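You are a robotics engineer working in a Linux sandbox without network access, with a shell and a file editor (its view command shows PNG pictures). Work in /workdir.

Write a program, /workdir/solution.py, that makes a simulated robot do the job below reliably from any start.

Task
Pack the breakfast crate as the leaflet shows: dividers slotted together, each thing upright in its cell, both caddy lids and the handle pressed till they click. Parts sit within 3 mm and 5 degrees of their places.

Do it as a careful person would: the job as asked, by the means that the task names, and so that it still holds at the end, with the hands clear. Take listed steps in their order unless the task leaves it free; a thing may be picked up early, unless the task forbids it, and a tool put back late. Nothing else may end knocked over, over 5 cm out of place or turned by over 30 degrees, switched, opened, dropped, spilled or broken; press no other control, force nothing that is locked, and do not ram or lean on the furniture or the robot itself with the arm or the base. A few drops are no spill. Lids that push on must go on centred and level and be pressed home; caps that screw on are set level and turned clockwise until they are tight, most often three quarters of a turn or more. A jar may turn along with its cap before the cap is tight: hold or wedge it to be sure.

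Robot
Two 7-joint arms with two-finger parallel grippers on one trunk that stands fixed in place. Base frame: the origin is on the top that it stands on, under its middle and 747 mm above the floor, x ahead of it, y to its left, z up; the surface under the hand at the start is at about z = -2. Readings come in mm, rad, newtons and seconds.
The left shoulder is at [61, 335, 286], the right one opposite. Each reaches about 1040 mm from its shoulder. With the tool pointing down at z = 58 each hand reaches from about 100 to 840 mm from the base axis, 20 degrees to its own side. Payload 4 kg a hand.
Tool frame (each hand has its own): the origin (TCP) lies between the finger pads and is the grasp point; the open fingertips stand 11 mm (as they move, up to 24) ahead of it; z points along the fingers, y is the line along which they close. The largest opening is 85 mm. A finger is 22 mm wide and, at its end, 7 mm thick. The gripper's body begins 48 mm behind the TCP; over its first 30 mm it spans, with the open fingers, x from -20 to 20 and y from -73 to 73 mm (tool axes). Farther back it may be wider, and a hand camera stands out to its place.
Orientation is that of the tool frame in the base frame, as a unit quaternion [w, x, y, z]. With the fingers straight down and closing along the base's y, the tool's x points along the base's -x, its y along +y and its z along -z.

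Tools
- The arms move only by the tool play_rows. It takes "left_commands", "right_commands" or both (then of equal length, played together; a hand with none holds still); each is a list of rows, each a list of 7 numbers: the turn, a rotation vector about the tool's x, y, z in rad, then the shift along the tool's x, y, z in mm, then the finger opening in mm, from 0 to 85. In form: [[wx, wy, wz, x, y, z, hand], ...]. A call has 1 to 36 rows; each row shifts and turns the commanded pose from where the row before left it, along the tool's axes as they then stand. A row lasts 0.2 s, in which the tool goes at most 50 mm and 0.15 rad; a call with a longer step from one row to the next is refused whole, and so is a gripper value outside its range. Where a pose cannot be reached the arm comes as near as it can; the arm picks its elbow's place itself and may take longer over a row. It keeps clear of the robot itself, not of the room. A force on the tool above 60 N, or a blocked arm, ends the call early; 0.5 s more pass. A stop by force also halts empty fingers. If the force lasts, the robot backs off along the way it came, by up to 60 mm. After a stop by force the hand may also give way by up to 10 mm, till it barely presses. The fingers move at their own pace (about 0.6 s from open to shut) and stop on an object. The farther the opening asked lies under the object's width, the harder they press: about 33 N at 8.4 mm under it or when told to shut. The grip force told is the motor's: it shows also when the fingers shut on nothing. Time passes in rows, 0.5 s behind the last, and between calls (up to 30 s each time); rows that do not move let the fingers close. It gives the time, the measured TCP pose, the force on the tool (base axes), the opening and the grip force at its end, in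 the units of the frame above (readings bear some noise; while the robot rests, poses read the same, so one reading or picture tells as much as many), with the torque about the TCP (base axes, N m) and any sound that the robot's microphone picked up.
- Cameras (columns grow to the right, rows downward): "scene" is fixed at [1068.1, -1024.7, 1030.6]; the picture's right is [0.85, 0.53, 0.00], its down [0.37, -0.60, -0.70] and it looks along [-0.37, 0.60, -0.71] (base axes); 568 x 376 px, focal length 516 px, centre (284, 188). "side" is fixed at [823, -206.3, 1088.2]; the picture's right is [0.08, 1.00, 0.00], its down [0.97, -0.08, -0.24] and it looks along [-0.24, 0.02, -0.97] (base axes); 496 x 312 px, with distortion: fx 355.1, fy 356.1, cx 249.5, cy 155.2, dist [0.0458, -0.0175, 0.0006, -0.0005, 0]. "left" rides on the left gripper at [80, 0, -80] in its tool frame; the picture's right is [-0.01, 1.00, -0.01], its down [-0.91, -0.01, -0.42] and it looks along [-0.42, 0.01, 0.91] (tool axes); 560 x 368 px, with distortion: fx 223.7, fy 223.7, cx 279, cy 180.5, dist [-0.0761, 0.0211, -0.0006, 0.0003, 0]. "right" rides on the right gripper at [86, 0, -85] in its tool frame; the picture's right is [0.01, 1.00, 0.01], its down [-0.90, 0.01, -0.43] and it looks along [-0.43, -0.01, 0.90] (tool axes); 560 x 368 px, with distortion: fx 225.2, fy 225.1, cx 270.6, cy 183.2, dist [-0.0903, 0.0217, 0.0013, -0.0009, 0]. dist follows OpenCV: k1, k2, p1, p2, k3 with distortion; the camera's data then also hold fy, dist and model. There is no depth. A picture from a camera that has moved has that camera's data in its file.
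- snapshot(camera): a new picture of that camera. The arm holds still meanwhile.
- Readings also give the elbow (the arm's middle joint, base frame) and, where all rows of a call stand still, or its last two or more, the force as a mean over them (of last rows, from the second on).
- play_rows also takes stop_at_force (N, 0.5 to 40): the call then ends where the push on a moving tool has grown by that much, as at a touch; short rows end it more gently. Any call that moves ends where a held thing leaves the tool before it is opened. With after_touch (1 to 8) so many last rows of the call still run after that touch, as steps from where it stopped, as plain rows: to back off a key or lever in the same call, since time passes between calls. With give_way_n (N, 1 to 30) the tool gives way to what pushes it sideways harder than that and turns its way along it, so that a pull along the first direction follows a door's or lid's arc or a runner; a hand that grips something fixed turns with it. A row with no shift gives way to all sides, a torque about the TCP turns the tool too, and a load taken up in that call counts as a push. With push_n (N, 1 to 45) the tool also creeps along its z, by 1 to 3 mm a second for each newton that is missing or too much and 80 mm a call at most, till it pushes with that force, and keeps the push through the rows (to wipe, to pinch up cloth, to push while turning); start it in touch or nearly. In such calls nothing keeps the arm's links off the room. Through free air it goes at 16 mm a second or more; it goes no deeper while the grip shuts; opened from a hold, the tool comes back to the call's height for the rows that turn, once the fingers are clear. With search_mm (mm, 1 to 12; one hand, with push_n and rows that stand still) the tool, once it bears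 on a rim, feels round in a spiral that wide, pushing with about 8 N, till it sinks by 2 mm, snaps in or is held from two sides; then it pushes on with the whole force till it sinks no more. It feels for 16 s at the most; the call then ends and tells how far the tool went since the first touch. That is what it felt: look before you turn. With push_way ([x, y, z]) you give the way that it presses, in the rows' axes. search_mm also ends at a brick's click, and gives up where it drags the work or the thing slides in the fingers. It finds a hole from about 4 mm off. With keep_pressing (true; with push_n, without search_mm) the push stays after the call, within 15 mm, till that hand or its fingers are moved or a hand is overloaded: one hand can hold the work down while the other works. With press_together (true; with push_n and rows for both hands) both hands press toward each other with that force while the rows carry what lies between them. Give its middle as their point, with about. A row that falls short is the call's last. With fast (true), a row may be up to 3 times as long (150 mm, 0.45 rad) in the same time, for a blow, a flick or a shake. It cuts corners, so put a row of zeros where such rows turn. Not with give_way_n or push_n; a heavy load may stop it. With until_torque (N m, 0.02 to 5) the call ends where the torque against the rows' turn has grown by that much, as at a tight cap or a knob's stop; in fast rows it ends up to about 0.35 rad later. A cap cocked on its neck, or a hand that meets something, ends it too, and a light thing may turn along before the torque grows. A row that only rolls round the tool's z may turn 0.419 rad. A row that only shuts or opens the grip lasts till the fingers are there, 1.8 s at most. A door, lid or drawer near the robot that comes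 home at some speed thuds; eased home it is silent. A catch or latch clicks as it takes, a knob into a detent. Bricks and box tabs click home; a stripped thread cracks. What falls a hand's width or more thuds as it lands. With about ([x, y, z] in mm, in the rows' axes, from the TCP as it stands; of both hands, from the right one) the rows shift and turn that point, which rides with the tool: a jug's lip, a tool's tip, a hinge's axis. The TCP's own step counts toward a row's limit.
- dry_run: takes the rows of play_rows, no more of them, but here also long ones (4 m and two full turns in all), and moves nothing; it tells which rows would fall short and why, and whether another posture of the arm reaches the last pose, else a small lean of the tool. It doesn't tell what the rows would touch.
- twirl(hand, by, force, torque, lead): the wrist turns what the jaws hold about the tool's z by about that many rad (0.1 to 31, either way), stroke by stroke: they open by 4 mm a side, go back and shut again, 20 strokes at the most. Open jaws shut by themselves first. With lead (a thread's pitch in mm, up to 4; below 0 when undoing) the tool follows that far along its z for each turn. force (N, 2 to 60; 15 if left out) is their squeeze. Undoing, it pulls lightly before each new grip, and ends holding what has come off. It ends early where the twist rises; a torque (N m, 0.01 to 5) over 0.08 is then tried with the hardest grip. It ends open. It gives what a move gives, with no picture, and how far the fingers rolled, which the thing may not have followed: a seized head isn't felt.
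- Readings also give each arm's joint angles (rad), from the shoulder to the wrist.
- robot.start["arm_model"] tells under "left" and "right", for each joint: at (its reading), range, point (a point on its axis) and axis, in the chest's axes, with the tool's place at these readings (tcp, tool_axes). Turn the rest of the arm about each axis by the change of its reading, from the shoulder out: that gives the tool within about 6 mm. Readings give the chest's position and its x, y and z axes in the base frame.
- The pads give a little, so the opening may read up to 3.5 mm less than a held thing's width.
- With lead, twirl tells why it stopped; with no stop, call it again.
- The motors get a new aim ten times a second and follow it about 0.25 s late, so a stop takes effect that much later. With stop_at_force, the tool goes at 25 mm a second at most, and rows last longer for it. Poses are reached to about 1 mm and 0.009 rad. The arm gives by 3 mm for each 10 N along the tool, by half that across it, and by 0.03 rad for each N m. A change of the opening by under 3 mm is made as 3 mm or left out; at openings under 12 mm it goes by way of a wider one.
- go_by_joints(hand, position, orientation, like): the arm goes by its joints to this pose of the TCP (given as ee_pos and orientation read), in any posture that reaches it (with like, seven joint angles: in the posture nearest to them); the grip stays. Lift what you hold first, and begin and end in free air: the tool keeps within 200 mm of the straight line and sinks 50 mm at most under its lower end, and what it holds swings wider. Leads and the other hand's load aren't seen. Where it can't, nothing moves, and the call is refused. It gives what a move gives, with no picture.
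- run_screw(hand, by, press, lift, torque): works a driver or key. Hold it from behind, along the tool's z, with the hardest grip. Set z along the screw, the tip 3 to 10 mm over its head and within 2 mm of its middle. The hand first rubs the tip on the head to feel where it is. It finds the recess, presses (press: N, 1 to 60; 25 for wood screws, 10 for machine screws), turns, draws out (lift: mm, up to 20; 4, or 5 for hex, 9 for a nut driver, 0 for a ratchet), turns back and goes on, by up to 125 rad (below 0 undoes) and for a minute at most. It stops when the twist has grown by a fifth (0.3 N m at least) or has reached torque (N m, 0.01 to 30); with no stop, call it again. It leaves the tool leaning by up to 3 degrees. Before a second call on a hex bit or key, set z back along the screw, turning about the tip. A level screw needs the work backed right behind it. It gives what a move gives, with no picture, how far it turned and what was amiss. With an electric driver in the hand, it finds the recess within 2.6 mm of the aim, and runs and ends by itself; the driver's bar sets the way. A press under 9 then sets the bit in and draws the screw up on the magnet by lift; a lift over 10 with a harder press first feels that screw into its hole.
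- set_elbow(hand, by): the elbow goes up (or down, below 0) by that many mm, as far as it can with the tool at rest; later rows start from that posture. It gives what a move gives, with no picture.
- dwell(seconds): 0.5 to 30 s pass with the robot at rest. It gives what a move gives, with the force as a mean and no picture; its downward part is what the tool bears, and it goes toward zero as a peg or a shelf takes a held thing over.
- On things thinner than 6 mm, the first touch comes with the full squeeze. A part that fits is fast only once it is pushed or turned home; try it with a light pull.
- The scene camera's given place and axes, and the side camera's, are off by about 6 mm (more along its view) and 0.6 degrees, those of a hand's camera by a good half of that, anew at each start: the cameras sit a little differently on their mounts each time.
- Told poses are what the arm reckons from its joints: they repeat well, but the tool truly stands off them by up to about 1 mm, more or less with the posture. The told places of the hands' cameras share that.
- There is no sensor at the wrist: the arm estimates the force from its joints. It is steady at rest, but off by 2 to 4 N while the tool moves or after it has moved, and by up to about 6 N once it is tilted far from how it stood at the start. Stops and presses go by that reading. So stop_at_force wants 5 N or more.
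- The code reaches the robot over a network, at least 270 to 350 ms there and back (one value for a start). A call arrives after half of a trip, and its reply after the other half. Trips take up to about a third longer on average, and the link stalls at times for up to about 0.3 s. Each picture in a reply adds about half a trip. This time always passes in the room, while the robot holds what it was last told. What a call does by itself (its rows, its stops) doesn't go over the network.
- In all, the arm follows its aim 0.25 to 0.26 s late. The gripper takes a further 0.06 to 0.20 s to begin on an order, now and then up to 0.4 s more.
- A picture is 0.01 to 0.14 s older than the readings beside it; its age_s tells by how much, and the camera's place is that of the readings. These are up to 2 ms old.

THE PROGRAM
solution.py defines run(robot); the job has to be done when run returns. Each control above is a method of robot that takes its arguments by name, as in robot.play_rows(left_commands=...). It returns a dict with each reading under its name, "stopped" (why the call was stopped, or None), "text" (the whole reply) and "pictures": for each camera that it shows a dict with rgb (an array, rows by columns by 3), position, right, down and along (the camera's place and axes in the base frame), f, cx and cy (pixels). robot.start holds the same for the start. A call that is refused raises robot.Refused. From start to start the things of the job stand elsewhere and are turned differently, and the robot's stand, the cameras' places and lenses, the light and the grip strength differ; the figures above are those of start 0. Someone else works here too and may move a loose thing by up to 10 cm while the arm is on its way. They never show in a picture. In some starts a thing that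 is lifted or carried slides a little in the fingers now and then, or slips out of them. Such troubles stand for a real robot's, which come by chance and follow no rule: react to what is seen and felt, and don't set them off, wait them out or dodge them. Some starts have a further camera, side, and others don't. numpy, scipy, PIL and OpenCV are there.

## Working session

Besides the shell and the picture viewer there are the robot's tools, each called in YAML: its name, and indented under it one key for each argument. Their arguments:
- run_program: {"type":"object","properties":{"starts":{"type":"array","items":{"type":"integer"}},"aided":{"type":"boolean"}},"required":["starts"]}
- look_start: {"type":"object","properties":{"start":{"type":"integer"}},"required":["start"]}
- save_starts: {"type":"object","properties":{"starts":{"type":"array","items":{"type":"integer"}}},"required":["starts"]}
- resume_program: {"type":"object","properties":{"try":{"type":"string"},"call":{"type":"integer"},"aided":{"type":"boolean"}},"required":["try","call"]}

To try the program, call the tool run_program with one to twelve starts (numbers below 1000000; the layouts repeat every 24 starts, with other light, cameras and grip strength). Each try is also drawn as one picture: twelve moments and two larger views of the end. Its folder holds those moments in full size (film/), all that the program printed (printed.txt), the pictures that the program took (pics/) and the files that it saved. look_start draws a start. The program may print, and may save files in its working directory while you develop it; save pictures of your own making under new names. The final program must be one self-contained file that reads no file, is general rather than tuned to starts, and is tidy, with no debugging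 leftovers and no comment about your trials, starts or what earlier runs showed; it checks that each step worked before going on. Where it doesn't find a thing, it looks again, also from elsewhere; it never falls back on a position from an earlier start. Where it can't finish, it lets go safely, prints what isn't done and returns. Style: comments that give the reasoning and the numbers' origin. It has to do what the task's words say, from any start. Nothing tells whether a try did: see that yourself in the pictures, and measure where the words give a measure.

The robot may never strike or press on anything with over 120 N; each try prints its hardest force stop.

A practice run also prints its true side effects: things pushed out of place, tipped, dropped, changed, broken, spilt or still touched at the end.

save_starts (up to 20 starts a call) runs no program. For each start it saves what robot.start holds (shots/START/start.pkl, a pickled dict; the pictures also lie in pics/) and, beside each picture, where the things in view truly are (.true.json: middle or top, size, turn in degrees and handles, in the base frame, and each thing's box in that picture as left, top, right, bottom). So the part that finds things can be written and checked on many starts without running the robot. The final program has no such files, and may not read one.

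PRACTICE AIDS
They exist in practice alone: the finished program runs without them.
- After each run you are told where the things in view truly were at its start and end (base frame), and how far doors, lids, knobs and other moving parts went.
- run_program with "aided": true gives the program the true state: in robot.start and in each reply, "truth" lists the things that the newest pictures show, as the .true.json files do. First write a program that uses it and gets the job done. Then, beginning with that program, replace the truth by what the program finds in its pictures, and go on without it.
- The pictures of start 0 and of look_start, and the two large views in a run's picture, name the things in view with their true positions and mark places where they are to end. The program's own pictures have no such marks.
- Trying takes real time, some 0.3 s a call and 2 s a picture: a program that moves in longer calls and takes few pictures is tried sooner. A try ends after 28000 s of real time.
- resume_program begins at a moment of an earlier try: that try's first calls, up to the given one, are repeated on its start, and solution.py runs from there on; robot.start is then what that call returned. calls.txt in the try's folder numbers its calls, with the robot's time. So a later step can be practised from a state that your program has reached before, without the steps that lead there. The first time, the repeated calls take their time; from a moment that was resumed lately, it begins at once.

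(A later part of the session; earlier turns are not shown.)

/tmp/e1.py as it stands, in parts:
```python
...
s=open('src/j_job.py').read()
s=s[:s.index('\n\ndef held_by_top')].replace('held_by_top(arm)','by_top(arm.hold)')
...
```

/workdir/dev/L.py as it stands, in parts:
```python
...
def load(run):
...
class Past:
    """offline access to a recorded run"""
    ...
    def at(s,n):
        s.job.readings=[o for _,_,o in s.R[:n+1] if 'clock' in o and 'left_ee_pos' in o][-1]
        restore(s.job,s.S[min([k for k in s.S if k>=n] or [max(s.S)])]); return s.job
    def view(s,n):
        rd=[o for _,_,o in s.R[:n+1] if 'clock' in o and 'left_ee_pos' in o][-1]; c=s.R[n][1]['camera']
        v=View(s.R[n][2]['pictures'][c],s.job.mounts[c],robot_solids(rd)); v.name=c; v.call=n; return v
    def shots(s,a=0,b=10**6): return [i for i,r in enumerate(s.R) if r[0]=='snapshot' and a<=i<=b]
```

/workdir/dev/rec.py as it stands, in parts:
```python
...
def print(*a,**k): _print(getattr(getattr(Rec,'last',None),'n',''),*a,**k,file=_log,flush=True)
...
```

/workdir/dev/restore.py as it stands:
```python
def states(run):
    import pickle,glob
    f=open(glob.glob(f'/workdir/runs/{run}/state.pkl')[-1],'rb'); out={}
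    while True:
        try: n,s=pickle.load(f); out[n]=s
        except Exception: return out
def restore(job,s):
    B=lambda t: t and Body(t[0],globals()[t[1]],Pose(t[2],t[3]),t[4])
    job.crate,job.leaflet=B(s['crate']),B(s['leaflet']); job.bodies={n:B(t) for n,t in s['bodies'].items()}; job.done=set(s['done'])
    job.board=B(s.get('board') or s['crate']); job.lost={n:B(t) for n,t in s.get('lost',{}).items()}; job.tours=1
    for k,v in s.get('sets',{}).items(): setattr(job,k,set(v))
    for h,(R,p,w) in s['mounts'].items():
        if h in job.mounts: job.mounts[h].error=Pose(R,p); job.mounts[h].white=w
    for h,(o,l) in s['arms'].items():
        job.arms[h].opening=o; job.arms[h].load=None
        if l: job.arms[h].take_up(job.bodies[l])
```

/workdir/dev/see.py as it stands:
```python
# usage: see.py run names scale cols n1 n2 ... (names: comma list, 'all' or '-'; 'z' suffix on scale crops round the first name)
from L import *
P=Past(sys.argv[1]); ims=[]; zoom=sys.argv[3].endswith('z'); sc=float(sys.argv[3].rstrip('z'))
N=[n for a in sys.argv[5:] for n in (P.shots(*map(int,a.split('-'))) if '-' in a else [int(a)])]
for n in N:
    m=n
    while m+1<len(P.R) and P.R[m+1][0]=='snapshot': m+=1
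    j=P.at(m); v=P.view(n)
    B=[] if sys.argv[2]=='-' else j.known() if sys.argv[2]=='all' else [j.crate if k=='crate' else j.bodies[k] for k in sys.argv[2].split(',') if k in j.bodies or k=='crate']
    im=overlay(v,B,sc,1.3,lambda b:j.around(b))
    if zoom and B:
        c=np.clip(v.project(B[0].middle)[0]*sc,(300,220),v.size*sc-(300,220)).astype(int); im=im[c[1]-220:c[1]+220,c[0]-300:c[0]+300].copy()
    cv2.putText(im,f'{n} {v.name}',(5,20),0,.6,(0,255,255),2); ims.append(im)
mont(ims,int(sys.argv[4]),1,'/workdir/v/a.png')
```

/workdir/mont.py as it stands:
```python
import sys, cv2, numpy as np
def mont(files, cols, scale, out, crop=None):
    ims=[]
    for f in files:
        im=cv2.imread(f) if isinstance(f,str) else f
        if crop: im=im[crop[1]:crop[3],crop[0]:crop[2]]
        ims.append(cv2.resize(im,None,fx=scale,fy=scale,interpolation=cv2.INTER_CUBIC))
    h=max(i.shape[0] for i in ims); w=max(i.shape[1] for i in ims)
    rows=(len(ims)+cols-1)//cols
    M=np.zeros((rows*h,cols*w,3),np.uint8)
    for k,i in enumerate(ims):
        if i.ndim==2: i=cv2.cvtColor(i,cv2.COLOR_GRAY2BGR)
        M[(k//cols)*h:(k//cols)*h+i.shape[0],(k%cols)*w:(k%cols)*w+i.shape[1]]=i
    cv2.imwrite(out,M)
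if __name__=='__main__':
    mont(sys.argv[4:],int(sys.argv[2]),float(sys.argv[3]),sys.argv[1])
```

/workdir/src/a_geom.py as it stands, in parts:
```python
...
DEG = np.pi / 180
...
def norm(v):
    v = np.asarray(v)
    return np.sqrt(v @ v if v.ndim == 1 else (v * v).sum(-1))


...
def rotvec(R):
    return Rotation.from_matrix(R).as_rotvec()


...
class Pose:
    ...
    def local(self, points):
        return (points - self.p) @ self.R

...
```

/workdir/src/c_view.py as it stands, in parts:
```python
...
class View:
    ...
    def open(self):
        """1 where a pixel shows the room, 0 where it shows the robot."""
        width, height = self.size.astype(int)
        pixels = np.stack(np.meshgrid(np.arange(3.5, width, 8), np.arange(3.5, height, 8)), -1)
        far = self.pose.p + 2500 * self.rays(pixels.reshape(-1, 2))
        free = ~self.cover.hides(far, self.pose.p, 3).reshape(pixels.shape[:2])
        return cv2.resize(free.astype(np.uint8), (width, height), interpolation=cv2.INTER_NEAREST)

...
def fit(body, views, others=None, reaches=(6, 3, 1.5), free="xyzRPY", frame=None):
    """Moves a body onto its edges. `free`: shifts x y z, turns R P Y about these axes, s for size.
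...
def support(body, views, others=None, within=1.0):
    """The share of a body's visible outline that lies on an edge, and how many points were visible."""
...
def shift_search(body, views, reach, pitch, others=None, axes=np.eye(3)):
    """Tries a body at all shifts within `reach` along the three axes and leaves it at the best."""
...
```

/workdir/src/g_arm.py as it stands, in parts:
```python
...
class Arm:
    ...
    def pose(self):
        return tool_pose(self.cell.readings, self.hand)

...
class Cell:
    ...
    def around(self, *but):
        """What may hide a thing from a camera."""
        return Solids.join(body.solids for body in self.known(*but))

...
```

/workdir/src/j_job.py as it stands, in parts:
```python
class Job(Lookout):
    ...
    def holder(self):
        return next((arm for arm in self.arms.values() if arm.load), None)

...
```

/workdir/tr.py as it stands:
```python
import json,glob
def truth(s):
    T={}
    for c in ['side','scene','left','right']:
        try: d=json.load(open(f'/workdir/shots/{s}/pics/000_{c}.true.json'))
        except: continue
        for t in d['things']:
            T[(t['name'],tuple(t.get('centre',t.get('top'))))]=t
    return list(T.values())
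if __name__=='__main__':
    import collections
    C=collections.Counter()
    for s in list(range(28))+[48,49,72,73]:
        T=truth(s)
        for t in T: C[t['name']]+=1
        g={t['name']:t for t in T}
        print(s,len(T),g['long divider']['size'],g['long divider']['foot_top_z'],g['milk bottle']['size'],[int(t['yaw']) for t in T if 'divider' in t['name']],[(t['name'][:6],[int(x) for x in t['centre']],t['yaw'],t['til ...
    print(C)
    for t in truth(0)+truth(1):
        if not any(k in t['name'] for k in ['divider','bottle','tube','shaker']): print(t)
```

View /workdir/v/a.png

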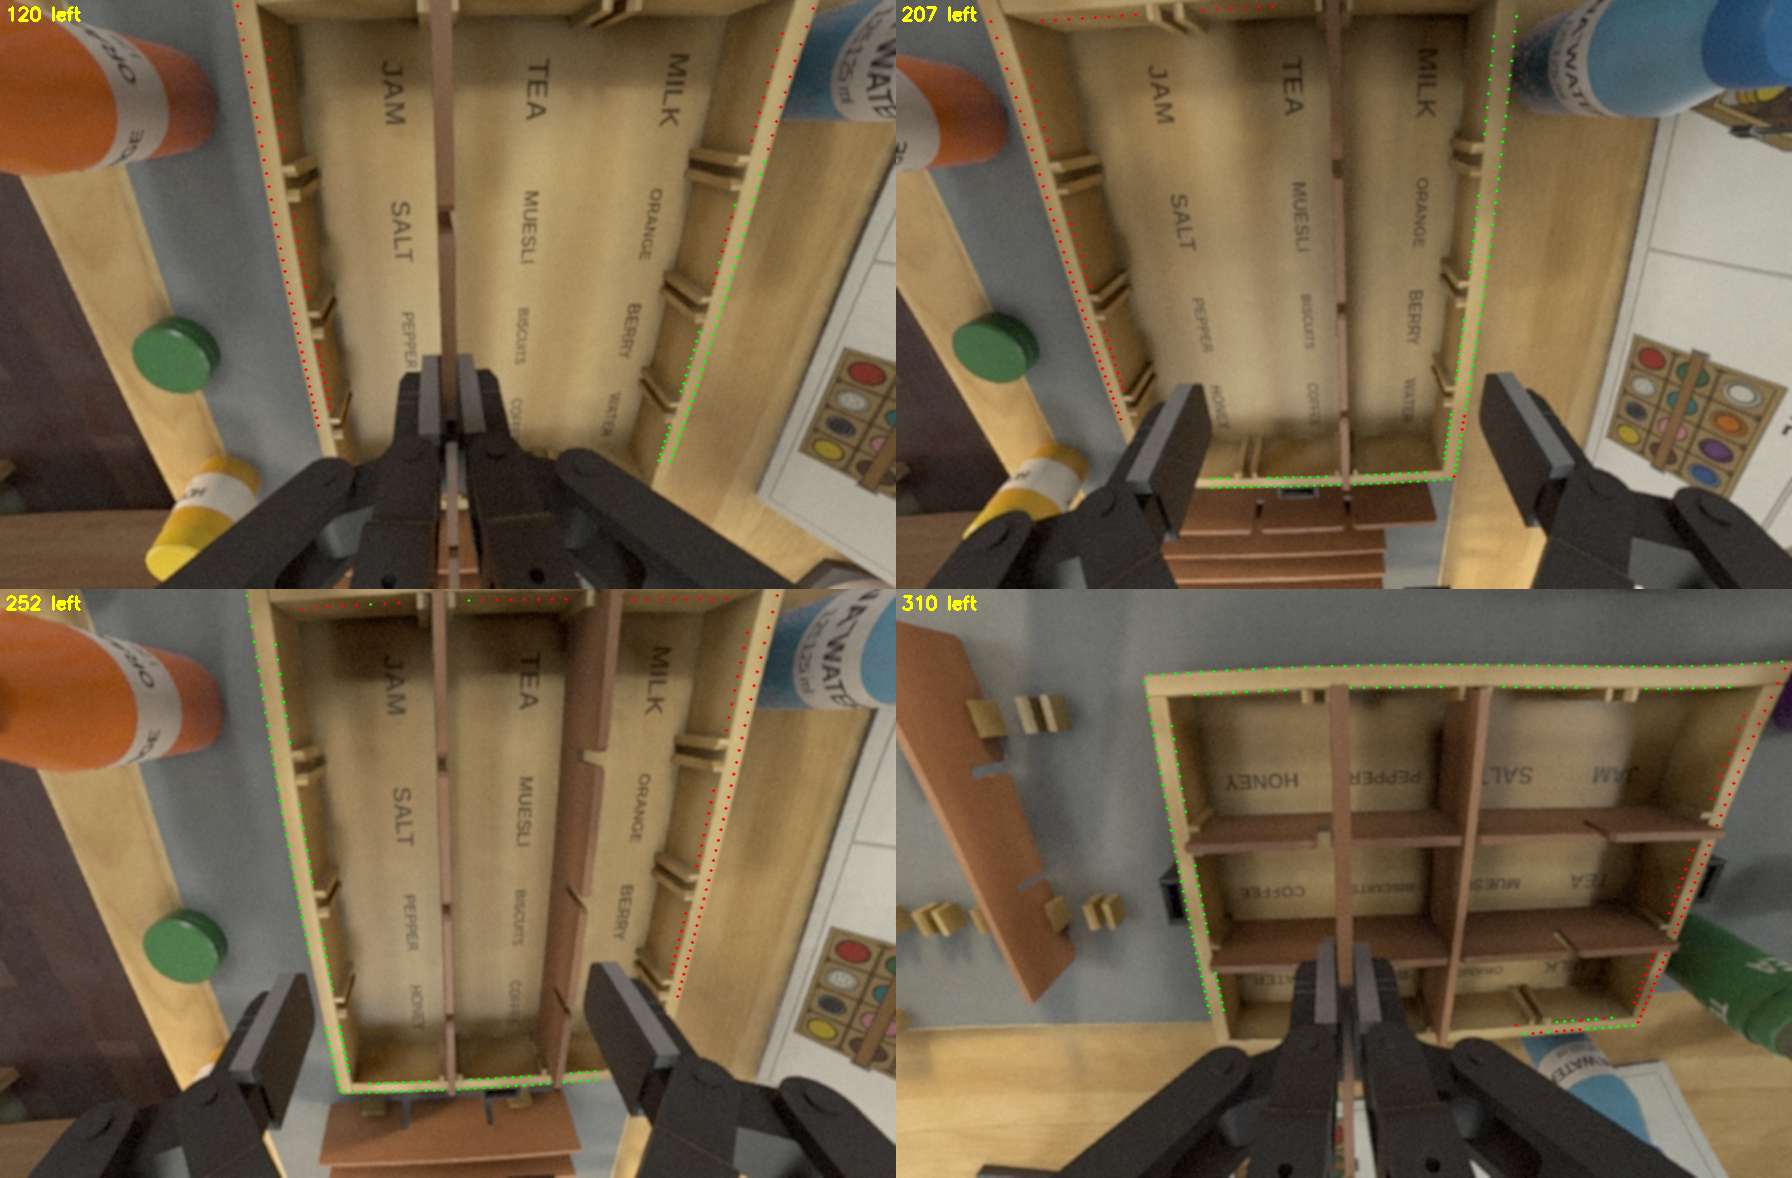

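```bash
cd /workdir/dev; export OMP_NUM_THREADS=1; cat > t81.py <<'EOF'
# per view: crate's apparent offset with z free
from L import *
P=Past(sys.argv[1]); n0=min([k for k,s in P.S.items() if s['leaflet']])
for n in P.shots(0,int(sys.argv[2])):
    m=n
    while P.R[m+1][0]=='snapshot': m+=1
    j=P.at(max(m,n0)); v=P.view(n); o=j.around(j.crate)
    s0,c0=support(j.crate,[v],o)
    if c0<100: continue
    c=fit(j.crate.at(j.crate.pose),[v],o,(5,4,3,2,1.5),'xyzY')
    c6=fit(c.at(c.pose),[v],o,(2,1.5,1),'xyzRPY')
    print(n,v.name,j.crate.pose.local(v.pose.p).round(),c0,round(s0,2),'|',j.crate.pose.local(c.pose.p).round(1),round(support(c,[v],o)[0],2),'|',j.crate.pose.local(c6.top).round(1),(rotvec(j.crate.pose.R.T@c6.pose.R)/DEG).round(1),round(support(c6,[v],o)[0],2), round(P.R[n][2]['pictures'][v.name]['age_s'],2))
EOF
python t81.py 040_start174 312 | sed 's/  */ /g'
```

```text
9 left [150. -1. 281.] 286 0.92 | [-0.2 0.1 -0.2] 0.93 | [-0.2 0.2 36.8] [-0.2 0. 0.1] 0.93 0.04
12 left [ 56. 12. 281.] 260 0.96 | [-0. 0.3 0. ] 0.96 | [-0.1 0.4 37. ] [-0.1 0. -0. ] 0.96 0.02
15 left [ 3. 235. 281.] 331 0.89 | [-0.4 0.2 -0.1] 0.9 | [-0.3 0.2 36.9] [ 0. 0.2 -0.1] 0.9 0.02
18 left [ 38. 523. 332.] 201 0.87 | [-0.2 -0.9 -1.1] 0.86 | [-0.2 -1.7 36.9] [-0.9 0. -0.2] 0.86 0.03
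21 left [134. 400. 340.] 238 0.73 | [ 0.2 -0. 0.6] 0.76 | [ 0.5 -1.6 38.4] [-1.3 -0.2 0.3] 0.77 0.02
24 left [112. 250. 302.] 185 0.69 | [-0. -0.5 -0.1] 0.7 | [-0.8 -4.2 31. ] [ 0.7 3.8 -0. ] 0.87 0.02
30 left [ -4. -58. 282.] 275 0.95 | [-0.3 0.2 -0. ] 0.96 | [-0.2 0.2 36.9] [0. 0.1 0. ] 0.96 0.04
40 right [ -7. -245. 284.] 284 0.89 | [ 0.8 -0.3 0.5] 0.93 | [ 0.7 -0.1 37.3] [ 0.1 -0.1 -0. ] 0.93 0.03
43 right [126. 11. 284.] 272 0.91 | [ 0.4 -0. 0.1] 0.92 | [ 0.4 -0. 37.1] [-0. 0. -0.] 0.92 0.04
46 right [ 190. -250. 323.] 198 0.92 | [ 0. -0.3 0.2] 0.92 | [-0.3 0.4 36. ] [ 0.3 -0.2 -0. ] 0.92 0.04
49 right [ 187. -468. 323.] 123 0.81 | [-0.3 -0.1 -0.2] 0.81 | [-0.7 -0. 35.9] [-0.4 0.2 0.3] 0.8 0.03
55 right [ -47. -195. 322.] 140 0.94 | [-0.9 1.1 -5.6] 0.94 | [-1. 1.4 29.6] [-0.1 0.9 -0. ] 0.95 0.04
58 right [-25. -7. 305.] 192 0.98 | [0.3 0. 0.5] 0.98 | [ 0.3 -0.1 37.5] [ 0.1 -0.1 -0. ] 0.98 0.05
61 right [ -3. 59. 283.] 265 0.94 | [ 0. -0.6 0.1] 0.98 | [ 0.1 -0.6 37.1] [-0. 0. -0.] 0.98 0.04
67 left [131. 362. 271.] 203 0.81 | [ 0.1 -0.5 0.1] 0.84 | [ 0.3 -0.2 37.4] [-0. -0.1 -0.1] 0.84 0.03
82 left [168. 408. 293.] 145 0.84 | [-0.4 -1.3 -0.7] 0.85 | [-0.5 -1.7 36. ] [-0.1 0. -0.3] 0.84 0.04
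88 left [ 45. 427. 294.] 114 0.71 | [ 0.3 -1.5 -0.3] 0.81 | [ 0.4 -1.6 37.3] [-0.4 -0.1 -0.3] 0.81 0.03
94 left [155. 373. 266.] 161 0.74 | [ 0.1 -1.2 0. ] 0.85 | [-0. -1.7 36.7] [-0.1 0.1 -0.2] 0.85 0.02
110 left [113. 315. 225.] 161 0.78 | [ 0.5 -0.1 0.9] 0.87 | [ 0.7 0.1 38.4] [-0.2 -0.2 -0. ] 0.87 0.04
120 left [ 33. -81. 183.] 135 0.57 | [0.8 0. 1.8] 0.95 | [ 1. 0. 38.5] [-0.1 0.3 -0. ] 0.95 0.03
121 right [-170. -205. 263.] 291 0.65 | [ 1.1 -0.9 0.4] 0.89 | [ 1.3 -0.8 37.2] [ 0.1 -0.2 -0.1] 0.89 0.03
126 right [110. 64. 295.] 323 0.84 | [ 0.1 -0.2 0.3] 0.84 | [ 0.1 -0.2 37.2] [ 0. 0.1 -0. ] 0.84 0.04
129 right [-67. 112. 295.] 263 0.97 | [ 0.1 -0.5 0.3] 0.98 | [ 0.1 -0.5 37.4] [0.1 0. 0. ] 0.98 0.05
132 right [-107. -26. 293.] 307 0.88 | [-0.2 -0.3 0.5] 0.89 | [-0.3 -0.4 37.3] [ 0. -0.2 0. ] 0.91 0.04
135 right [ 62. -112. 295.] 244 0.97 | [0.4 0.3 0.3] 0.98 | [ 0.3 0.3 37.4] [-0.1 -0.2 -0.1] 0.98 0.03
140 left [ 31. -81. 186.] 139 0.63 | [ 0.3 -0. 1.9] 0.95 | [ 0.5 -0.1 38.7] [-0.1 0.2 -0.1] 0.95 0.02
141 right [-170. -205. 264.] 292 0.75 | [ 0.8 -0.4 0.7] 0.88 | [ 1. -0.2 37.4] [ 0.1 -0.3 -0.1] 0.88 0.05
146 right [110. 63. 296.] 320 0.83 | [0.1 0.1 0.2] 0.84 | [ 0.1 0.1 37.2] [ 0. 0.1 -0. ] 0.84 0.02
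149 right [-66. 110. 295.] 261 0.94 | [-0.3 -0.6 0.3] 0.98 | [-0.3 -0.7 37.4] [ 0.1 0. -0. ] 0.98 0.03
152 right [-108. -26. 292.] 311 0.88 | [-0.6 -0.1 0.3] 0.9 | [-0.6 -0.1 37.2] [-0. -0.1 -0. ] 0.9 0.04
155 right [ 62. -112. 295.] 243 0.95 | [0.5 0.3 0.2] 0.98 | [ 0.4 0.3 37.3] [-0.1 -0.2 -0.1] 0.98 0.03
160 left [ 32. -80. 183.] 133 0.58 | [ 0.5 -0. 1.9] 0.95 | [ 0.7 0. 38.6] [-0.1 0.3 -0.1] 0.95 0.03
161 right [-171. -204. 264.] 292 0.77 | [ 0.9 -0.4 0.5] 0.88 | [ 1. -0.3 37.3] [ 0.1 -0.2 -0.1] 0.89 0.04
166 right [110. 64. 295.] 321 0.83 | [-0. 0.3 0.2] 0.84 | [-0. 0.3 37.2] [ 0. 0.1 -0.1] 0.84 0.04
169 right [-67. 111. 295.] 262 0.98 | [-0.2 -0.2 0.1] 0.98 | [-0.2 -0.2 37.2] [ 0.1 0. -0. ] 0.98 0.02
172 right [-108. -27. 291.] 304 0.9 | [-0.4 -0. 0.4] 0.91 | [-0.5 0. 37.3] [-0. -0.2 -0. ] 0.91 0.05
175 right [ 61. -112. 295.] 243 0.97 | [0.1 0.3 0.4] 0.98 | [ 0.1 0.3 37.5] [-0. -0.2 -0. ] 0.98 0.04
184 left [114. 282. 226.] 176 0.86 | [ 0.1 -0.1 0.5] 0.9 | [ 0.2 0. 37.6] [ 0. -0.1 -0.2] 0.89 0.02
194 left [-26. -81. 185.] 148 0.6 | [-0. -0.4 2. ] 0.94 | [-0.4 -0.2 38.7] [-0.2 -0.5 0.8] 0.94 0.03
195 right [ 175. -201. 263.] 294 0.66 | [-0. 0.7 0.5] 0.89 | [-0.2 1. 37. ] [0.2 0. 0.7] 0.89 0.04
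207 left [-25. -80. 197.] 207 0.59 | [ 0.7 -2.3 1.9] 0.92 | [ 0.7 -2.3 38.8] [ 0. -0.1 0. ] 0.92 0.05
208 right [ 178. -199. 263.] 355 0.75 | [ 0.6 -1.3 0.1] 0.89 | [ 0.5 -1.1 36.9] [ 0.2 -0. -0.2] 0.89 0.02
211 left [110. 163. 225.] 284 0.43 | [ 0.7 -2.2 1.1] 0.86 | [ 0.7 -2.2 38.1] [ 0. -0. -0.1] 0.86 0.02
221 left [ 32. -82. 185.] 136 0.53 | [0.6 3.8 1.9] 0.89 | [ 0.9 3.8 38.6] [-0.1 0.3 -0.1] 0.89 0.04
222 right [ 176. -245. 263.] 297 0.74 | [ 0.7 -1.4 -0. ] 0.89 | [ 0.7 -1.4 37.1] [ 0.1 -0.1 -0.1] 0.9 0.02
227 right [110. 66. 294.] 322 0.47 | [ 0.2 -2.1 0.2] 0.83 | [ 0.2 -2.1 37.2] [ 0. 0.1 -0. ] 0.83 0.03
230 right [-68. 110. 294.] 259 0.51 | [-0.1 -2.6 0.3] 0.98 | [-0.1 -2.6 37.4] [ 0.1 0. -0. ] 0.98 0.03
233 right [-108. -29. 291.] 309 0.53 | [ 0.1 -2.4 0.3] 0.9 | [ 0. -2.3 37.2] [-0.1 -0.2 -0. ] 0.9 0.05
236 right [ 64. -108. 294.] 244 0.95 | [0.4 0.5 0.3] 0.98 | [ 0.4 0.5 37.4] [-0.1 -0.2 -0.1] 0.98 0.04
241 left [ 31. -81. 186.] 138 0.51 | [-0.6 0.5 1.7] 0.95 | [-0.3 0.4 38.4] [-0.1 0.3 -0.1] 0.95 0.04
242 right [-168. -207. 264.] 292 0.83 | [-0.5 0.3 0.7] 0.87 | [-0.4 0.5 37.4] [ 0.1 -0.2 -0.1] 0.88 0.05
252 left [ 33. -78. 195.] 210 0.62 | [-0.6 -2.2 1.8] 0.97 | [-0.8 -2.1 38.8] [-0.1 -0.2 -0.1] 0.97 0.02
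253 right [-168. -210. 264.] 357 0.68 | [-0.6 -2.4 0.8] 0.89 | [-0.4 -2.1 37.4] [ 0.1 -0.2 -0.1] 0.9 0.05
256 left [110. 250. 225.] 174 0.28 | [-1.1 -2.3 0.7] 0.85 | [-1. -2.3 38.1] [-0.3 -0.2 -0.1] 0.85 0.04
263 left [149. 124. 293.] 357 0.27 | [-0.9 -1.8 1.3] 0.93 | [-1. -1.7 38. ] [-0.2 -0.1 -0. ] 0.94 0.04
266 left [ 84. 299. 293.] 287 0.51 | [-0.7 -2.5 0.7] 0.9 | [-0.8 -2.7 37.7] [-0.2 -0.1 -0. ] 0.9 0.03
269 left [ 17. 162. 293.] 275 0.38 | [-0.6 -2.2 1.8] 0.94 | [-0.6 -2.2 38.7] [-0.1 -0. -0.1] 0.94 0.04
272 left [-24. 59. 293.] 157 0.4 | [-0.8 -2. 1.8] 0.98 | [-1. -2. 38.9] [-0.2 -0.3 -0.1] 0.98 0.03
275 left [110. 251. 225.] 172 0.22 | [-1.2 -2. 0.8] 0.86 | [-1. -2. 38.3] [-0.2 -0.2 -0.1] 0.87 0.03
285 left [ 82. 7. 198.] 222 0.65 | [-0.1 1.6 2. ] 0.95 | [-0.1 1.6 38.9] [ 0. -0.2 0. ] 0.95 0.04
286 right [-155. -161. 228.] 319 0.68 | [0.5 0.9 0.8] 0.9 | [ 0.6 0.9 37.6] [ 0. -0.2 -0.1] 0.9 0.02
296 left [ 80. 6. 191.] 236 0.61 | [-0.1 1.7 2. ] 0.96 | [-0.1 1.8 38.9] [-0.1 -0.2 0. ] 0.96 0.04
297 right [-154. -158. 228.] 331 0.55 | [0.8 1. 0.8] 0.91 | [ 0.9 1.1 37.6] [ 0. -0.2 -0.1] 0.91 0.02
300 left [113. 194. 224.] 242 0.55 | [0. 1.7 0.6] 0.85 | [ 0. 1.7 37.5] [ 0. 0.1 -0.1] 0.85 0.04
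310 left [ 81. 56. 197.] 223 0.68 | [-0.1 -0.7 1.6] 0.94 | [-0.1 -0.8 38.7] [ 0.1 -0.1 0. ] 0.94 0.02
311 right [-156. -109. 224.] 219 0.64 | [ 0.6 -1.1 0.8] 0.94 | [ 0.6 -1.1 37.6] [ 0. -0.2 -0. ] 0.94 0.05
```

```bash
cd /workdir/dev; export OMP_NUM_THREADS=1; cat > t82.py <<'EOF'
# look_at_crate with and without a free height
from L import *
import re
rows=[]
for run in sorted(os.path.basename(p) for g in sys.argv[2:] for p in glob.glob('/workdir/runs/'+g)):
    P=Past(run); L=open(f'/workdir/runs/{run}/log.txt').read().split('\n'); R=[]
    for i,l in enumerate(L):
        if ' anchor ' not in l: continue
        n=int(l.split()[0]); j=P.at(n-1); views=[P.view(n-1),P.view(n)]; o=j.around(j.crate); out=[]
        for free in ('xyY','xyzY'):
            both=fit(shift_search(j.crate.at(j.crate.pose),views,(6,6,0),1.5,o),views,o,(3,2),free)
            seen=[fit(both.at(both.pose),[v],o,(1.5,1) if free=='xyY' else (3,1.5,1),free) for v in views]
            out+=[*j.crate.pose.local(seen[0].pose.p),*j.crate.pose.local(seen[1].pose.p),*[support(c,[v],o)[0] for c,v in zip(seen,views)]]
        d=[x for x in L[i+1:i+9] if ' down ' in x and 'set' not in x]; held=j.holder(); z=f=np.nan
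        if held and d:
            a=list(map(float,re.findall(r'-?\d+\.\d*',d[0]))); z,f=a[2],a[5]
        R.append((run,n,views[0].name,held and held.load.name,support(seen[0],views[:1],o)[1],z,f,*out))
    rows+=R; A=np.array([r[4:] for r in R]); left=np.array([r[2]=='left' for r in R])
    dxy=norm(A[:,11:13]-A[:,3:5]); dxy1=norm(A[:,14:16]-A[:,6:8])
    print(run,len(R),'zL %.1f±%.1f zR %.1f±%.1f'%(A[left,13].mean(),A[left,13].std(),A[~left,13].mean(),A[~left,13].std()),'max %.1f z1max %.1f'%(abs(A[:,13]).max(),abs(A[:,16]).max()),'share %.2f/%.2f -> %.2f/%.2f'%(A[:,9].mean(),A[:,9].min(),A[:,17].mean(),A[:,17].min()),'dxy %.2f/%.1f  %.2f/%.1f'%(dxy.mean(),dxy.max(),dxy1.mean(),dxy1.max()),'n',A[:,0].min(),flush=True)
pickle.dump(rows,open(sys.argv[1],'wb'))
EOF
python t82.py /tmp/a.pkl 040* 035* > /tmp/a.txt & python t82.py /tmp/b.pkl 038* > /tmp/b.txt; wait; cat /tmp/a.txt /tmp/b.txt
```

```text
035_start145 47 zL 0.3±0.1 zR -0.0±0.2 max 0.5 z1max 1.1 share 0.90/0.67 -> 0.91/0.67 dxy 0.06/0.2  0.29/1.0 n 92.0
035_start146 49 zL 0.1±0.2 zR 0.2±0.1 max 0.7 z1max 6.4 share 0.86/0.70 -> 0.86/0.69 dxy 0.06/0.4  0.38/3.0 n 105.0
035_start147 44 zL 0.3±0.3 zR 0.0±0.2 max 1.4 z1max 1.1 share 0.89/0.74 -> 0.89/0.78 dxy 0.12/1.2  0.29/1.5 n 92.0
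035_start148 43 zL 0.0±0.2 zR -0.4±0.8 max 3.9 z1max 1.1 share 0.90/0.75 -> 0.91/0.75 dxy 0.16/2.7  0.24/1.3 n 70.0
035_start149 48 zL -0.2±0.2 zR -0.1±0.3 max 0.7 z1max 1.3 share 0.91/0.73 -> 0.91/0.73 dxy 0.09/0.4  0.28/1.7 n 71.0
035_start150 2 zL -0.1±0.2 zR nan±nan max 0.2 z1max 0.9 share 0.93/0.92 -> 0.93/0.92 dxy 0.18/0.3  0.52/0.6 n 132.0
035_start151 43 zL 0.1±0.2 zR -0.3±1.1 max 6.0 z1max 0.9 share 0.92/0.68 -> 0.92/0.68 dxy 0.16/4.0  0.20/0.6 n 75.0
035_start152 42 zL -0.1±0.2 zR -0.3±0.7 max 3.5 z1max 0.9 share 0.93/0.81 -> 0.93/0.81 dxy 0.06/0.2  0.25/0.8 n 141.0
035_start153 50 zL -0.0±0.2 zR 0.2±0.2 max 0.7 z1max 0.9 share 0.91/0.75 -> 0.91/0.76 dxy 0.05/0.3  0.19/0.8 n 87.0
035_start154 44 zL 0.1±0.3 zR 0.0±0.2 max 0.6 z1max 0.7 share 0.89/0.72 -> 0.89/0.72 dxy 0.07/0.3  0.21/0.6 n 80.0
040_start174 24 zL 0.9±1.6 zR nan±nan max 3.2 z1max 8.4 share 0.45/0.06 -> 0.68/0.06 dxy 1.14/3.3  1.04/6.7 n 131.0
038_start155 43 zL 0.0±0.3 zR 0.0±0.2 max 0.7 z1max 0.7 share 0.93/0.83 -> 0.93/0.84 dxy 0.04/0.2  0.16/0.9 n 85.0
038_start156 47 zL 0.0±0.2 zR -0.2±0.3 max 0.8 z1max 1.9 share 0.92/0.76 -> 0.92/0.76 dxy 0.10/0.6  0.33/1.8 n 71.0
038_start157 48 zL 0.4±0.2 zR -0.4±0.4 max 1.0 z1max 0.7 share 0.89/0.81 -> 0.89/0.78 dxy 0.12/0.4  0.14/0.4 n 128.0
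038_start158 46 zL 0.2±0.3 zR -0.1±0.3 max 0.7 z1max 0.8 share 0.91/0.68 -> 0.91/0.68 dxy 0.09/0.3  0.25/1.2 n 81.0
038_start159 44 zL -0.0±0.3 zR 0.1±0.1 max 0.8 z1max 1.1 share 0.89/0.69 -> 0.90/0.70 dxy 0.07/0.7  0.21/1.2 n 89.0
038_start160 48 zL 0.5±0.2 zR 0.0±0.3 max 1.3 z1max 1.9 share 0.86/0.72 -> 0.86/0.73 dxy 0.11/0.8  0.29/1.6 n 88.0
038_start161 46 zL -0.2±0.3 zR 0.2±0.2 max 1.0 z1max 0.7 share 0.88/0.73 -> 0.88/0.73 dxy 0.07/0.5  0.19/0.7 n 107.0
038_start162 44 zL 0.1±0.3 zR -0.0±0.1 max 0.7 z1max 0.9 share 0.85/0.64 -> 0.85/0.64 dxy 0.07/0.6  0.21/1.2 n 80.0
038_start163 44 zL 0.0±0.5 zR -0.1±0.2 max 1.4 z1max 2.4 share 0.89/0.69 -> 0.89/0.69 dxy 0.09/0.6  0.38/1.8 n 84.0
038_start164 47 zL 0.3±0.3 zR -0.3±0.3 max 1.6 z1max 0.9 share 0.90/0.71 -> 0.90/0.69 dxy 0.14/1.1  0.33/1.0 n 70.0
038_start165 48 zL 0.3±0.3 zR 0.0±0.2 max 1.1 z1max 1.9 share 0.87/0.69 -> 0.87/0.69 dxy 0.10/0.9  0.25/1.7 n 88.0
038_start166 47 zL -0.5±0.3 zR -0.2±1.4 max 6.7 z1max 1.1 share 0.88/0.76 -> 0.89/0.75 dxy 0.25/4.6  0.35/1.1 n 76.0/workdir/dev/t82.py:20: RuntimeWarning: Mean of empty slice.
  print(run,len(R),'zL %.1f±%.1f zR %.1f±%.1f'%(A[left,13].mean(),A[left,13].std(),A[~left,13].mean(),A[~left,13].std()),'max %.1f z1max %.1f'%(abs(A[:,13]).max(),abs(A[:,16]).max()),'share %.2f/%.2f -> %.2f/%.2f'%(A[:,9].mean(),A[:,9].min(),A[:,17].mean(),A[:,17].min()),'dxy %.2f/%.1f  %.2f/%.1f'%(dxy.mean(),dxy.max(),dxy1.mean(),dxy1.max()),'n',A[:,0].min(),flush=True)
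numpy/_core/_methods.py:144: RuntimeWarning: invalid value encountered in scalar divide
  ret = ret.dtype.type(ret / rcount)
numpy/_core/_methods.py:222: RuntimeWarning: Degrees of freedom <= 0 for slice
  ret = _var(a, axis=axis, dtype=dtype, out=out, ddof=ddof,
numpy/_core/_methods.py:180: RuntimeWarning: invalid value encountered in divide
  arrmean = um.true_divide(arrmean, div, out=arrmean,
numpy/_core/_methods.py:214: RuntimeWarning: invalid value encountered in scalar divide
  ret = ret.dtype.type(ret / rcount)
```

```bash
cd /workdir/dev; export OMP_NUM_THREADS=1; python - <<'EOF'
import pickle, numpy as np
R=pickle.load(open('/tmp/a.pkl','rb'))+pickle.load(open('/tmp/b.pkl','rb'))
np.set_printoptions(precision=2,suppress=True,linewidth=170)
for run in sorted({r[0] for r in R}):
    D=np.array([r[4:] for r in R if r[0]==run and r[3] and 'divider' in r[3] and abs(r[5])<4])
    if len(D): print(run,'down',D[:,1],'f',D[:,2],'z',D[:,13])
A=np.array([r[4:] for r in R if '040' not in r[0]]); N=[r[:4] for r in R if '040' not in r[0]]
g=A[:,17]-A[:,9]
print('gain working',np.percentile(g,[1,50,90,99,100]))
for k in np.argsort(-g)[:10]: print(N[k],A[k,0],A[k,3:6],A[k,11:14],A[k,[9,17]])
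print('large z')
for k in np.argsort(-abs(A[:,13]))[:8]: print(N[k],A[k,0],A[k,3:6],A[k,11:14],A[k,[9,17]])
g=A[:,18]-A[:,10]
print('gain other',np.percentile(g,[1,50,90,99,100]))
for k in np.argsort(-g)[:6]: print(N[k],A[k,6:9],A[k,14:17],A[k,[10,18]])
EOF
```

```text
035_start145 down [-0.8 -2.3 -0.4 -0.1 -1.8] f [5.  3.6 5.  5.3 5.9] z [0.33 0.39 0.3  0.47 0.1 ]
035_start146 down [ 2.   1.1  0.8  0.8 -0.8] f [0.7 7.7 5.8 4.3 6.1] z [ 0.73  0.14  0.25  0.06 -0.16]
035_start147 down [ 0.  -1.9 -0.7 -0.9 -2.1] f [4.1 7.9 4.8 6.9 6.3] z [0.76 0.33 0.08 0.13 0.32]
035_start148 down [1.  0.2 0.2 0.2 0.5] f [0.5 1.  0.5 6.8 1.4] z [ 0.29  0.29  0.21  0.12 -0.11]
035_start149 down [-0.4 -0.2 -0.   0.3 -0. ] f [-0.2  5.3  7.8  6.8  0.4] z [-0.06  0.21 -0.11 -0.12 -0.24]
035_start150 down [-0.3] f [0.7] z [0.08]
035_start151 down [-0.7 -1.8 -0.4 -0.9 -1.3] f [6.4 5.5 6.7 7.5 6. ] z [ 0.47  0.3   0.18 -0.04  0.12]
035_start152 down [-0.3  0.9 -0.1 -0.1 -0.8] f [4.6 2.2 6.1 5.5 6.1] z [-0.42 -0.22 -0.69 -0.3  -0.05]
035_start153 down [-1.2 -0.3  0.2  0.7 -0.2] f [5.3 1.8 1.  7.2 6.7] z [-0.01  0.05  0.22  0.04 -0.07]
035_start154 down [-1.   0.5 -0.1  0.4 -0.8] f [6.2 0.3 8.7 1.3 5.4] z [0.12 0.27 0.41 0.3  0.21]
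038_start155 down [-0.8 -2.1  0.3  0.1  1.3] f [1.6 4.7 7.5 6.9 2. ] z [0.21 0.24 0.41 0.08 0.2 ]
038_start156 down [-0.4 -0.3  0.3 -0.6 -1.1] f [1.2 1.4 2.4 8.7 5.8] z [-0.14  0.03  0.04  0.03  0.32]
038_start157 down [-0.2 -1.2 -0.3  0.9 -1.7] f [8.4 5.5 0.9 2.3 6.9] z [ 0.27  0.19 -0.02  0.28  0.28]
038_start158 down [-0.6 -2.4 -0.1 -0.7 -1.1] f [7.  3.6 6.  0.5 7.8] z [ 0.3   0.18 -0.04  0.1   0.4 ]
038_start159 down [-0.3 -0.1  0.6  0.1 -0.7] f [0.9 8.2 0.5 1.3 7.1] z [ 0.82 -0.21 -0.32 -0.16 -0.16]
038_start160 down [ 0.1  1.  -0.9  0.3 -0.6] f [-0.3  0.1  0.2  6.   4.5] z [0.22 0.26 0.31 0.36 0.72]
038_start161 down [-0.9  0.8  0.   0.7 -0.5] f [-2.4  1.9  3.1 -1.   6.8] z [ 0.07 -0.38 -0.12 -0.27  0.09]
038_start162 down [0.1 0.1 0.1 2.7] f [ 5.  -1.3  5.5  0.3] z [0.72 0.21 0.21 0.21]
038_start163 down [ 1.3  0.2 -0.9  0.4 -1.2] f [-0.2  2.   5.3 -0.8  5.6] z [ 0.39 -0.31 -0.34 -0.15 -0.28]
038_start164 down [ 0.6 -2.9 -0.8  0.7 -0.6] f [ 0.8 10.6  5.6  6.7  7.6] z [0.74 0.33 0.64 0.34 0.29]
038_start165 down [-0.5 -1.9 -0.4 -1.1 -0.5] f [-0.4  3.7 -1.6  3.1  4.6] z [1.08 0.49 0.3  0.26 0.32]
038_start166 down [ 0.3  0.2 -0.1  0.3  0.3] f [1.3 1.5 4.9 0.1 7.5] z [-0.24 -0.28 -0.6  -0.46 -0.6 ]
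040_start174 down [-0.1 -0.1 -0.7  1.6  1.6 -0.8] f [8.3 8.3 5.8 1.4 1.4 3.8] z [1.86 1.92 2.02 1.9  1.65 1.99]
gain working [-0.02  0.    0.01  0.03  0.06]
('038_start164', 74, 'left', 'long divider 1') 126.0 [ 0.64  0.71 -0.  ] [ 0.14 -0.25  0.74] [0.86 0.92]
('038_start162', 90, 'left', 'long divider 1') 130.0 [-0.01  0.05 -0.  ] [-0.62  0.18  0.72] [0.74 0.8 ]
('038_start165', 91, 'left', 'long divider 1') 160.0 [0.37 0.15 0.  ] [-0.47  0.51  1.08] [0.86 0.91]
('035_start147', 662, 'left', None) 111.0 [-0.31 -1.18  0.  ] [-0.78 -2.28  1.37] [0.74 0.78]
('038_start159', 74, 'left', 'long divider 1') 143.0 [0.12 0.06 0.  ] [-0.56  0.36  0.82] [0.87 0.91]
('035_start147', 74, 'left', 'long divider 1') 122.0 [ 0.67 -0.1  -0.  ] [-0.1  -0.53  0.76] [0.87 0.91]
('038_start166', 387, 'left', 'muesli') 153.0 [-0.89 -0.56  0.  ] [-0.77 -0.26 -0.84] [0.89 0.93]
('038_start164', 329, 'right', 'water') 123.0 [-0.02 -0.12  0.  ] [-0.24 -0.13  0.35] [0.85 0.88]
('038_start166', 544, 'left', None) 113.0 [ 0.13 -0.39  0.  ] [ 0.21 -0.48 -0.47] [0.81 0.84]
('038_start166', 640, 'left', 'salt') 187.0 [-0.55 -1.19  0.  ] [-0.71 -0.73 -0.84] [0.86 0.89]
large z
('038_start166', 613, 'right', None) 89.0 [-0.19 -0.09  0.  ] [ 2.83 -3.5  -6.66] [0.95 0.97]
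('035_start151', 534, 'right', None) 111.0 [-0.23  0.05  0.  ] [ 2.73 -2.69 -5.97] [0.95 0.93]
('035_start148', 535, 'right', None) 92.0 [-0.26  0.09  0.  ] [ 1.68 -1.81 -3.92] [0.91 0.87]
('035_start152', 654, 'right', 'honey') 201.0 [ 0.18 -0.22  0.  ] [-0.   -0.29 -3.52] [0.94 0.95]
('038_start164', 698, 'left', 'handle') 128.0 [0.15 0.03 0.  ] [-0.49  0.32  1.59] [0.83 0.83]
('035_start148', 305, 'right', None) 100.0 [-0.26  0.01  0.  ] [-0.88  0.44 -1.47] [0.81 0.83]
('038_start166', 313, 'right', None) 93.0 [-0.24 -0.1   0.  ] [-0.54 -0.72  1.44] [0.82 0.84]
('038_start166', 326, 'right', None) 93.0 [0.57 0.11 0.  ] [-0.36 -0.37  1.42] [0.86 0.84]
gain other [-0.01  0.    0.01  0.02  0.21]
('038_start165', 347, 'left', None) [0.05 0.36 0.  ] [-1.6   0.41 -0.2 ] [0.58 0.79]
('035_start146', 548, 'right', 'jam') [-1.12 -0.08  0.  ] [-1.2   1.37  1.03] [0.89 0.94]
('035_start147', 403, 'left', None) [-0.02  0.53  0.  ] [-0.15  0.03  0.74] [0.89 0.93]
('035_start147', 505, 'right', 'jam') [ 0.13 -0.35  0.  ] [-0.07  1.05  1.  ] [0.87 0.9 ]
('038_start164', 361, 'right', None) [ 1.34 -0.74  0.  ] [1.36 0.21 0.74] [0.88 0.91]
('038_start164', 670, 'left', None) [ 0.28 -0.47  0.  ] [ 0.25 -1.39  0.75] [0.84 0.87]
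```

```bash
cd /workdir/dev; export OMP_NUM_THREADS=1; python see.py 040_start174 "short divider 3,crate" 2.4z 3 310 311 367 366 383 384
```

```text
(no output)
```

View /workdir/v/a.png

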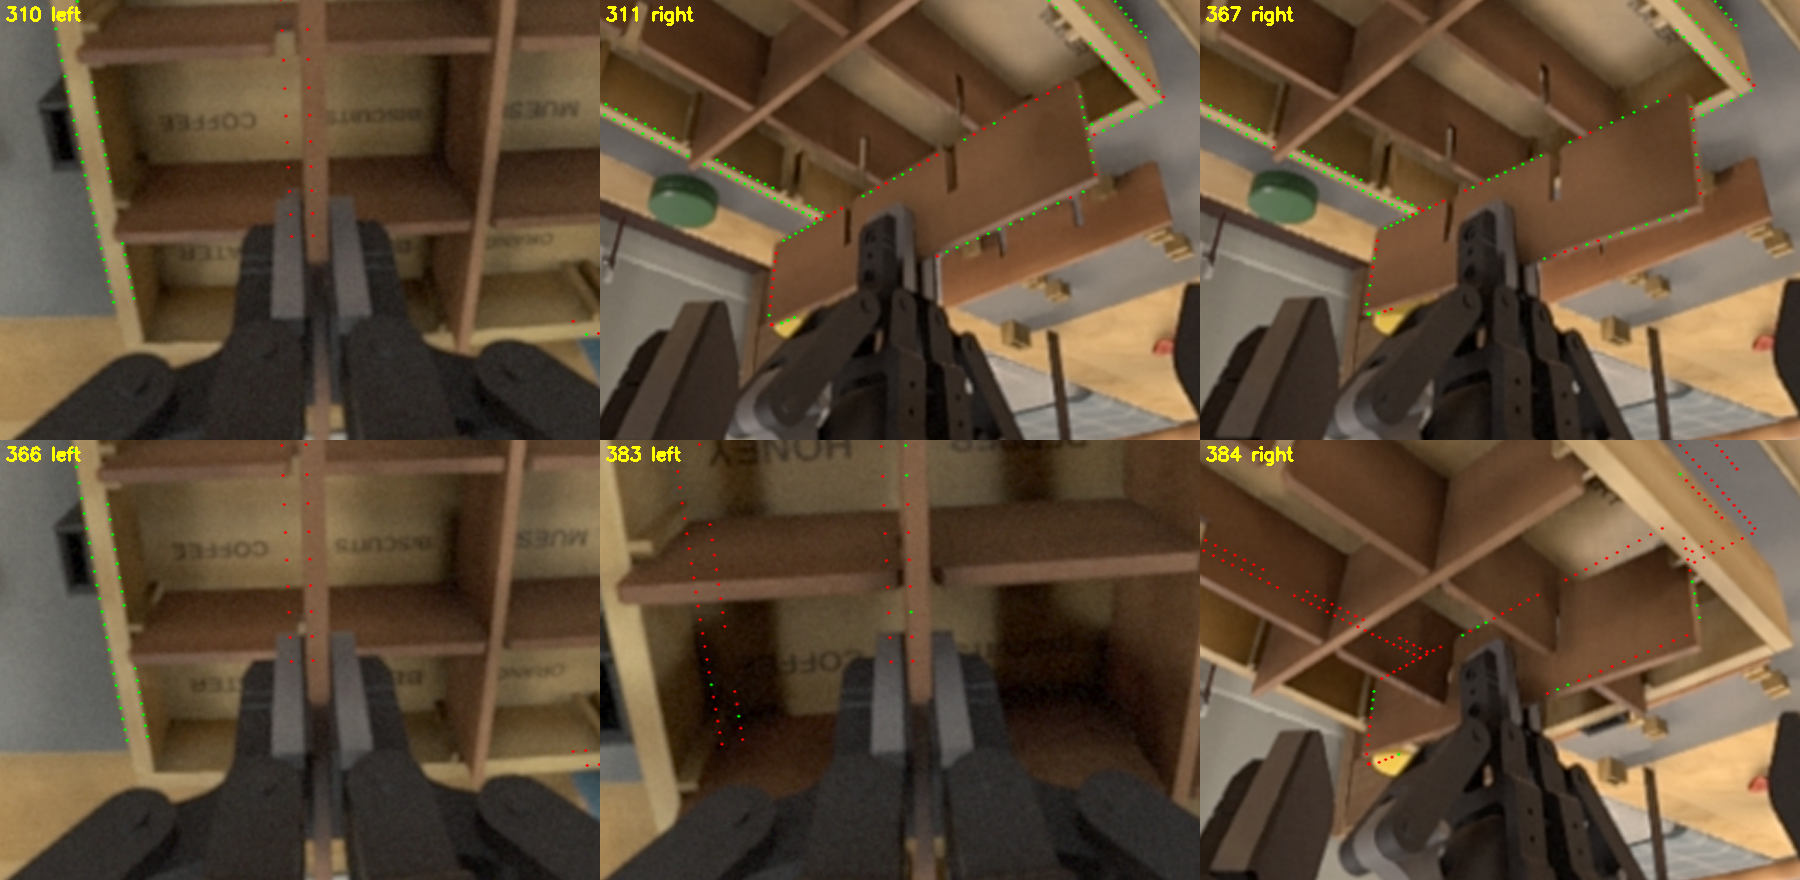

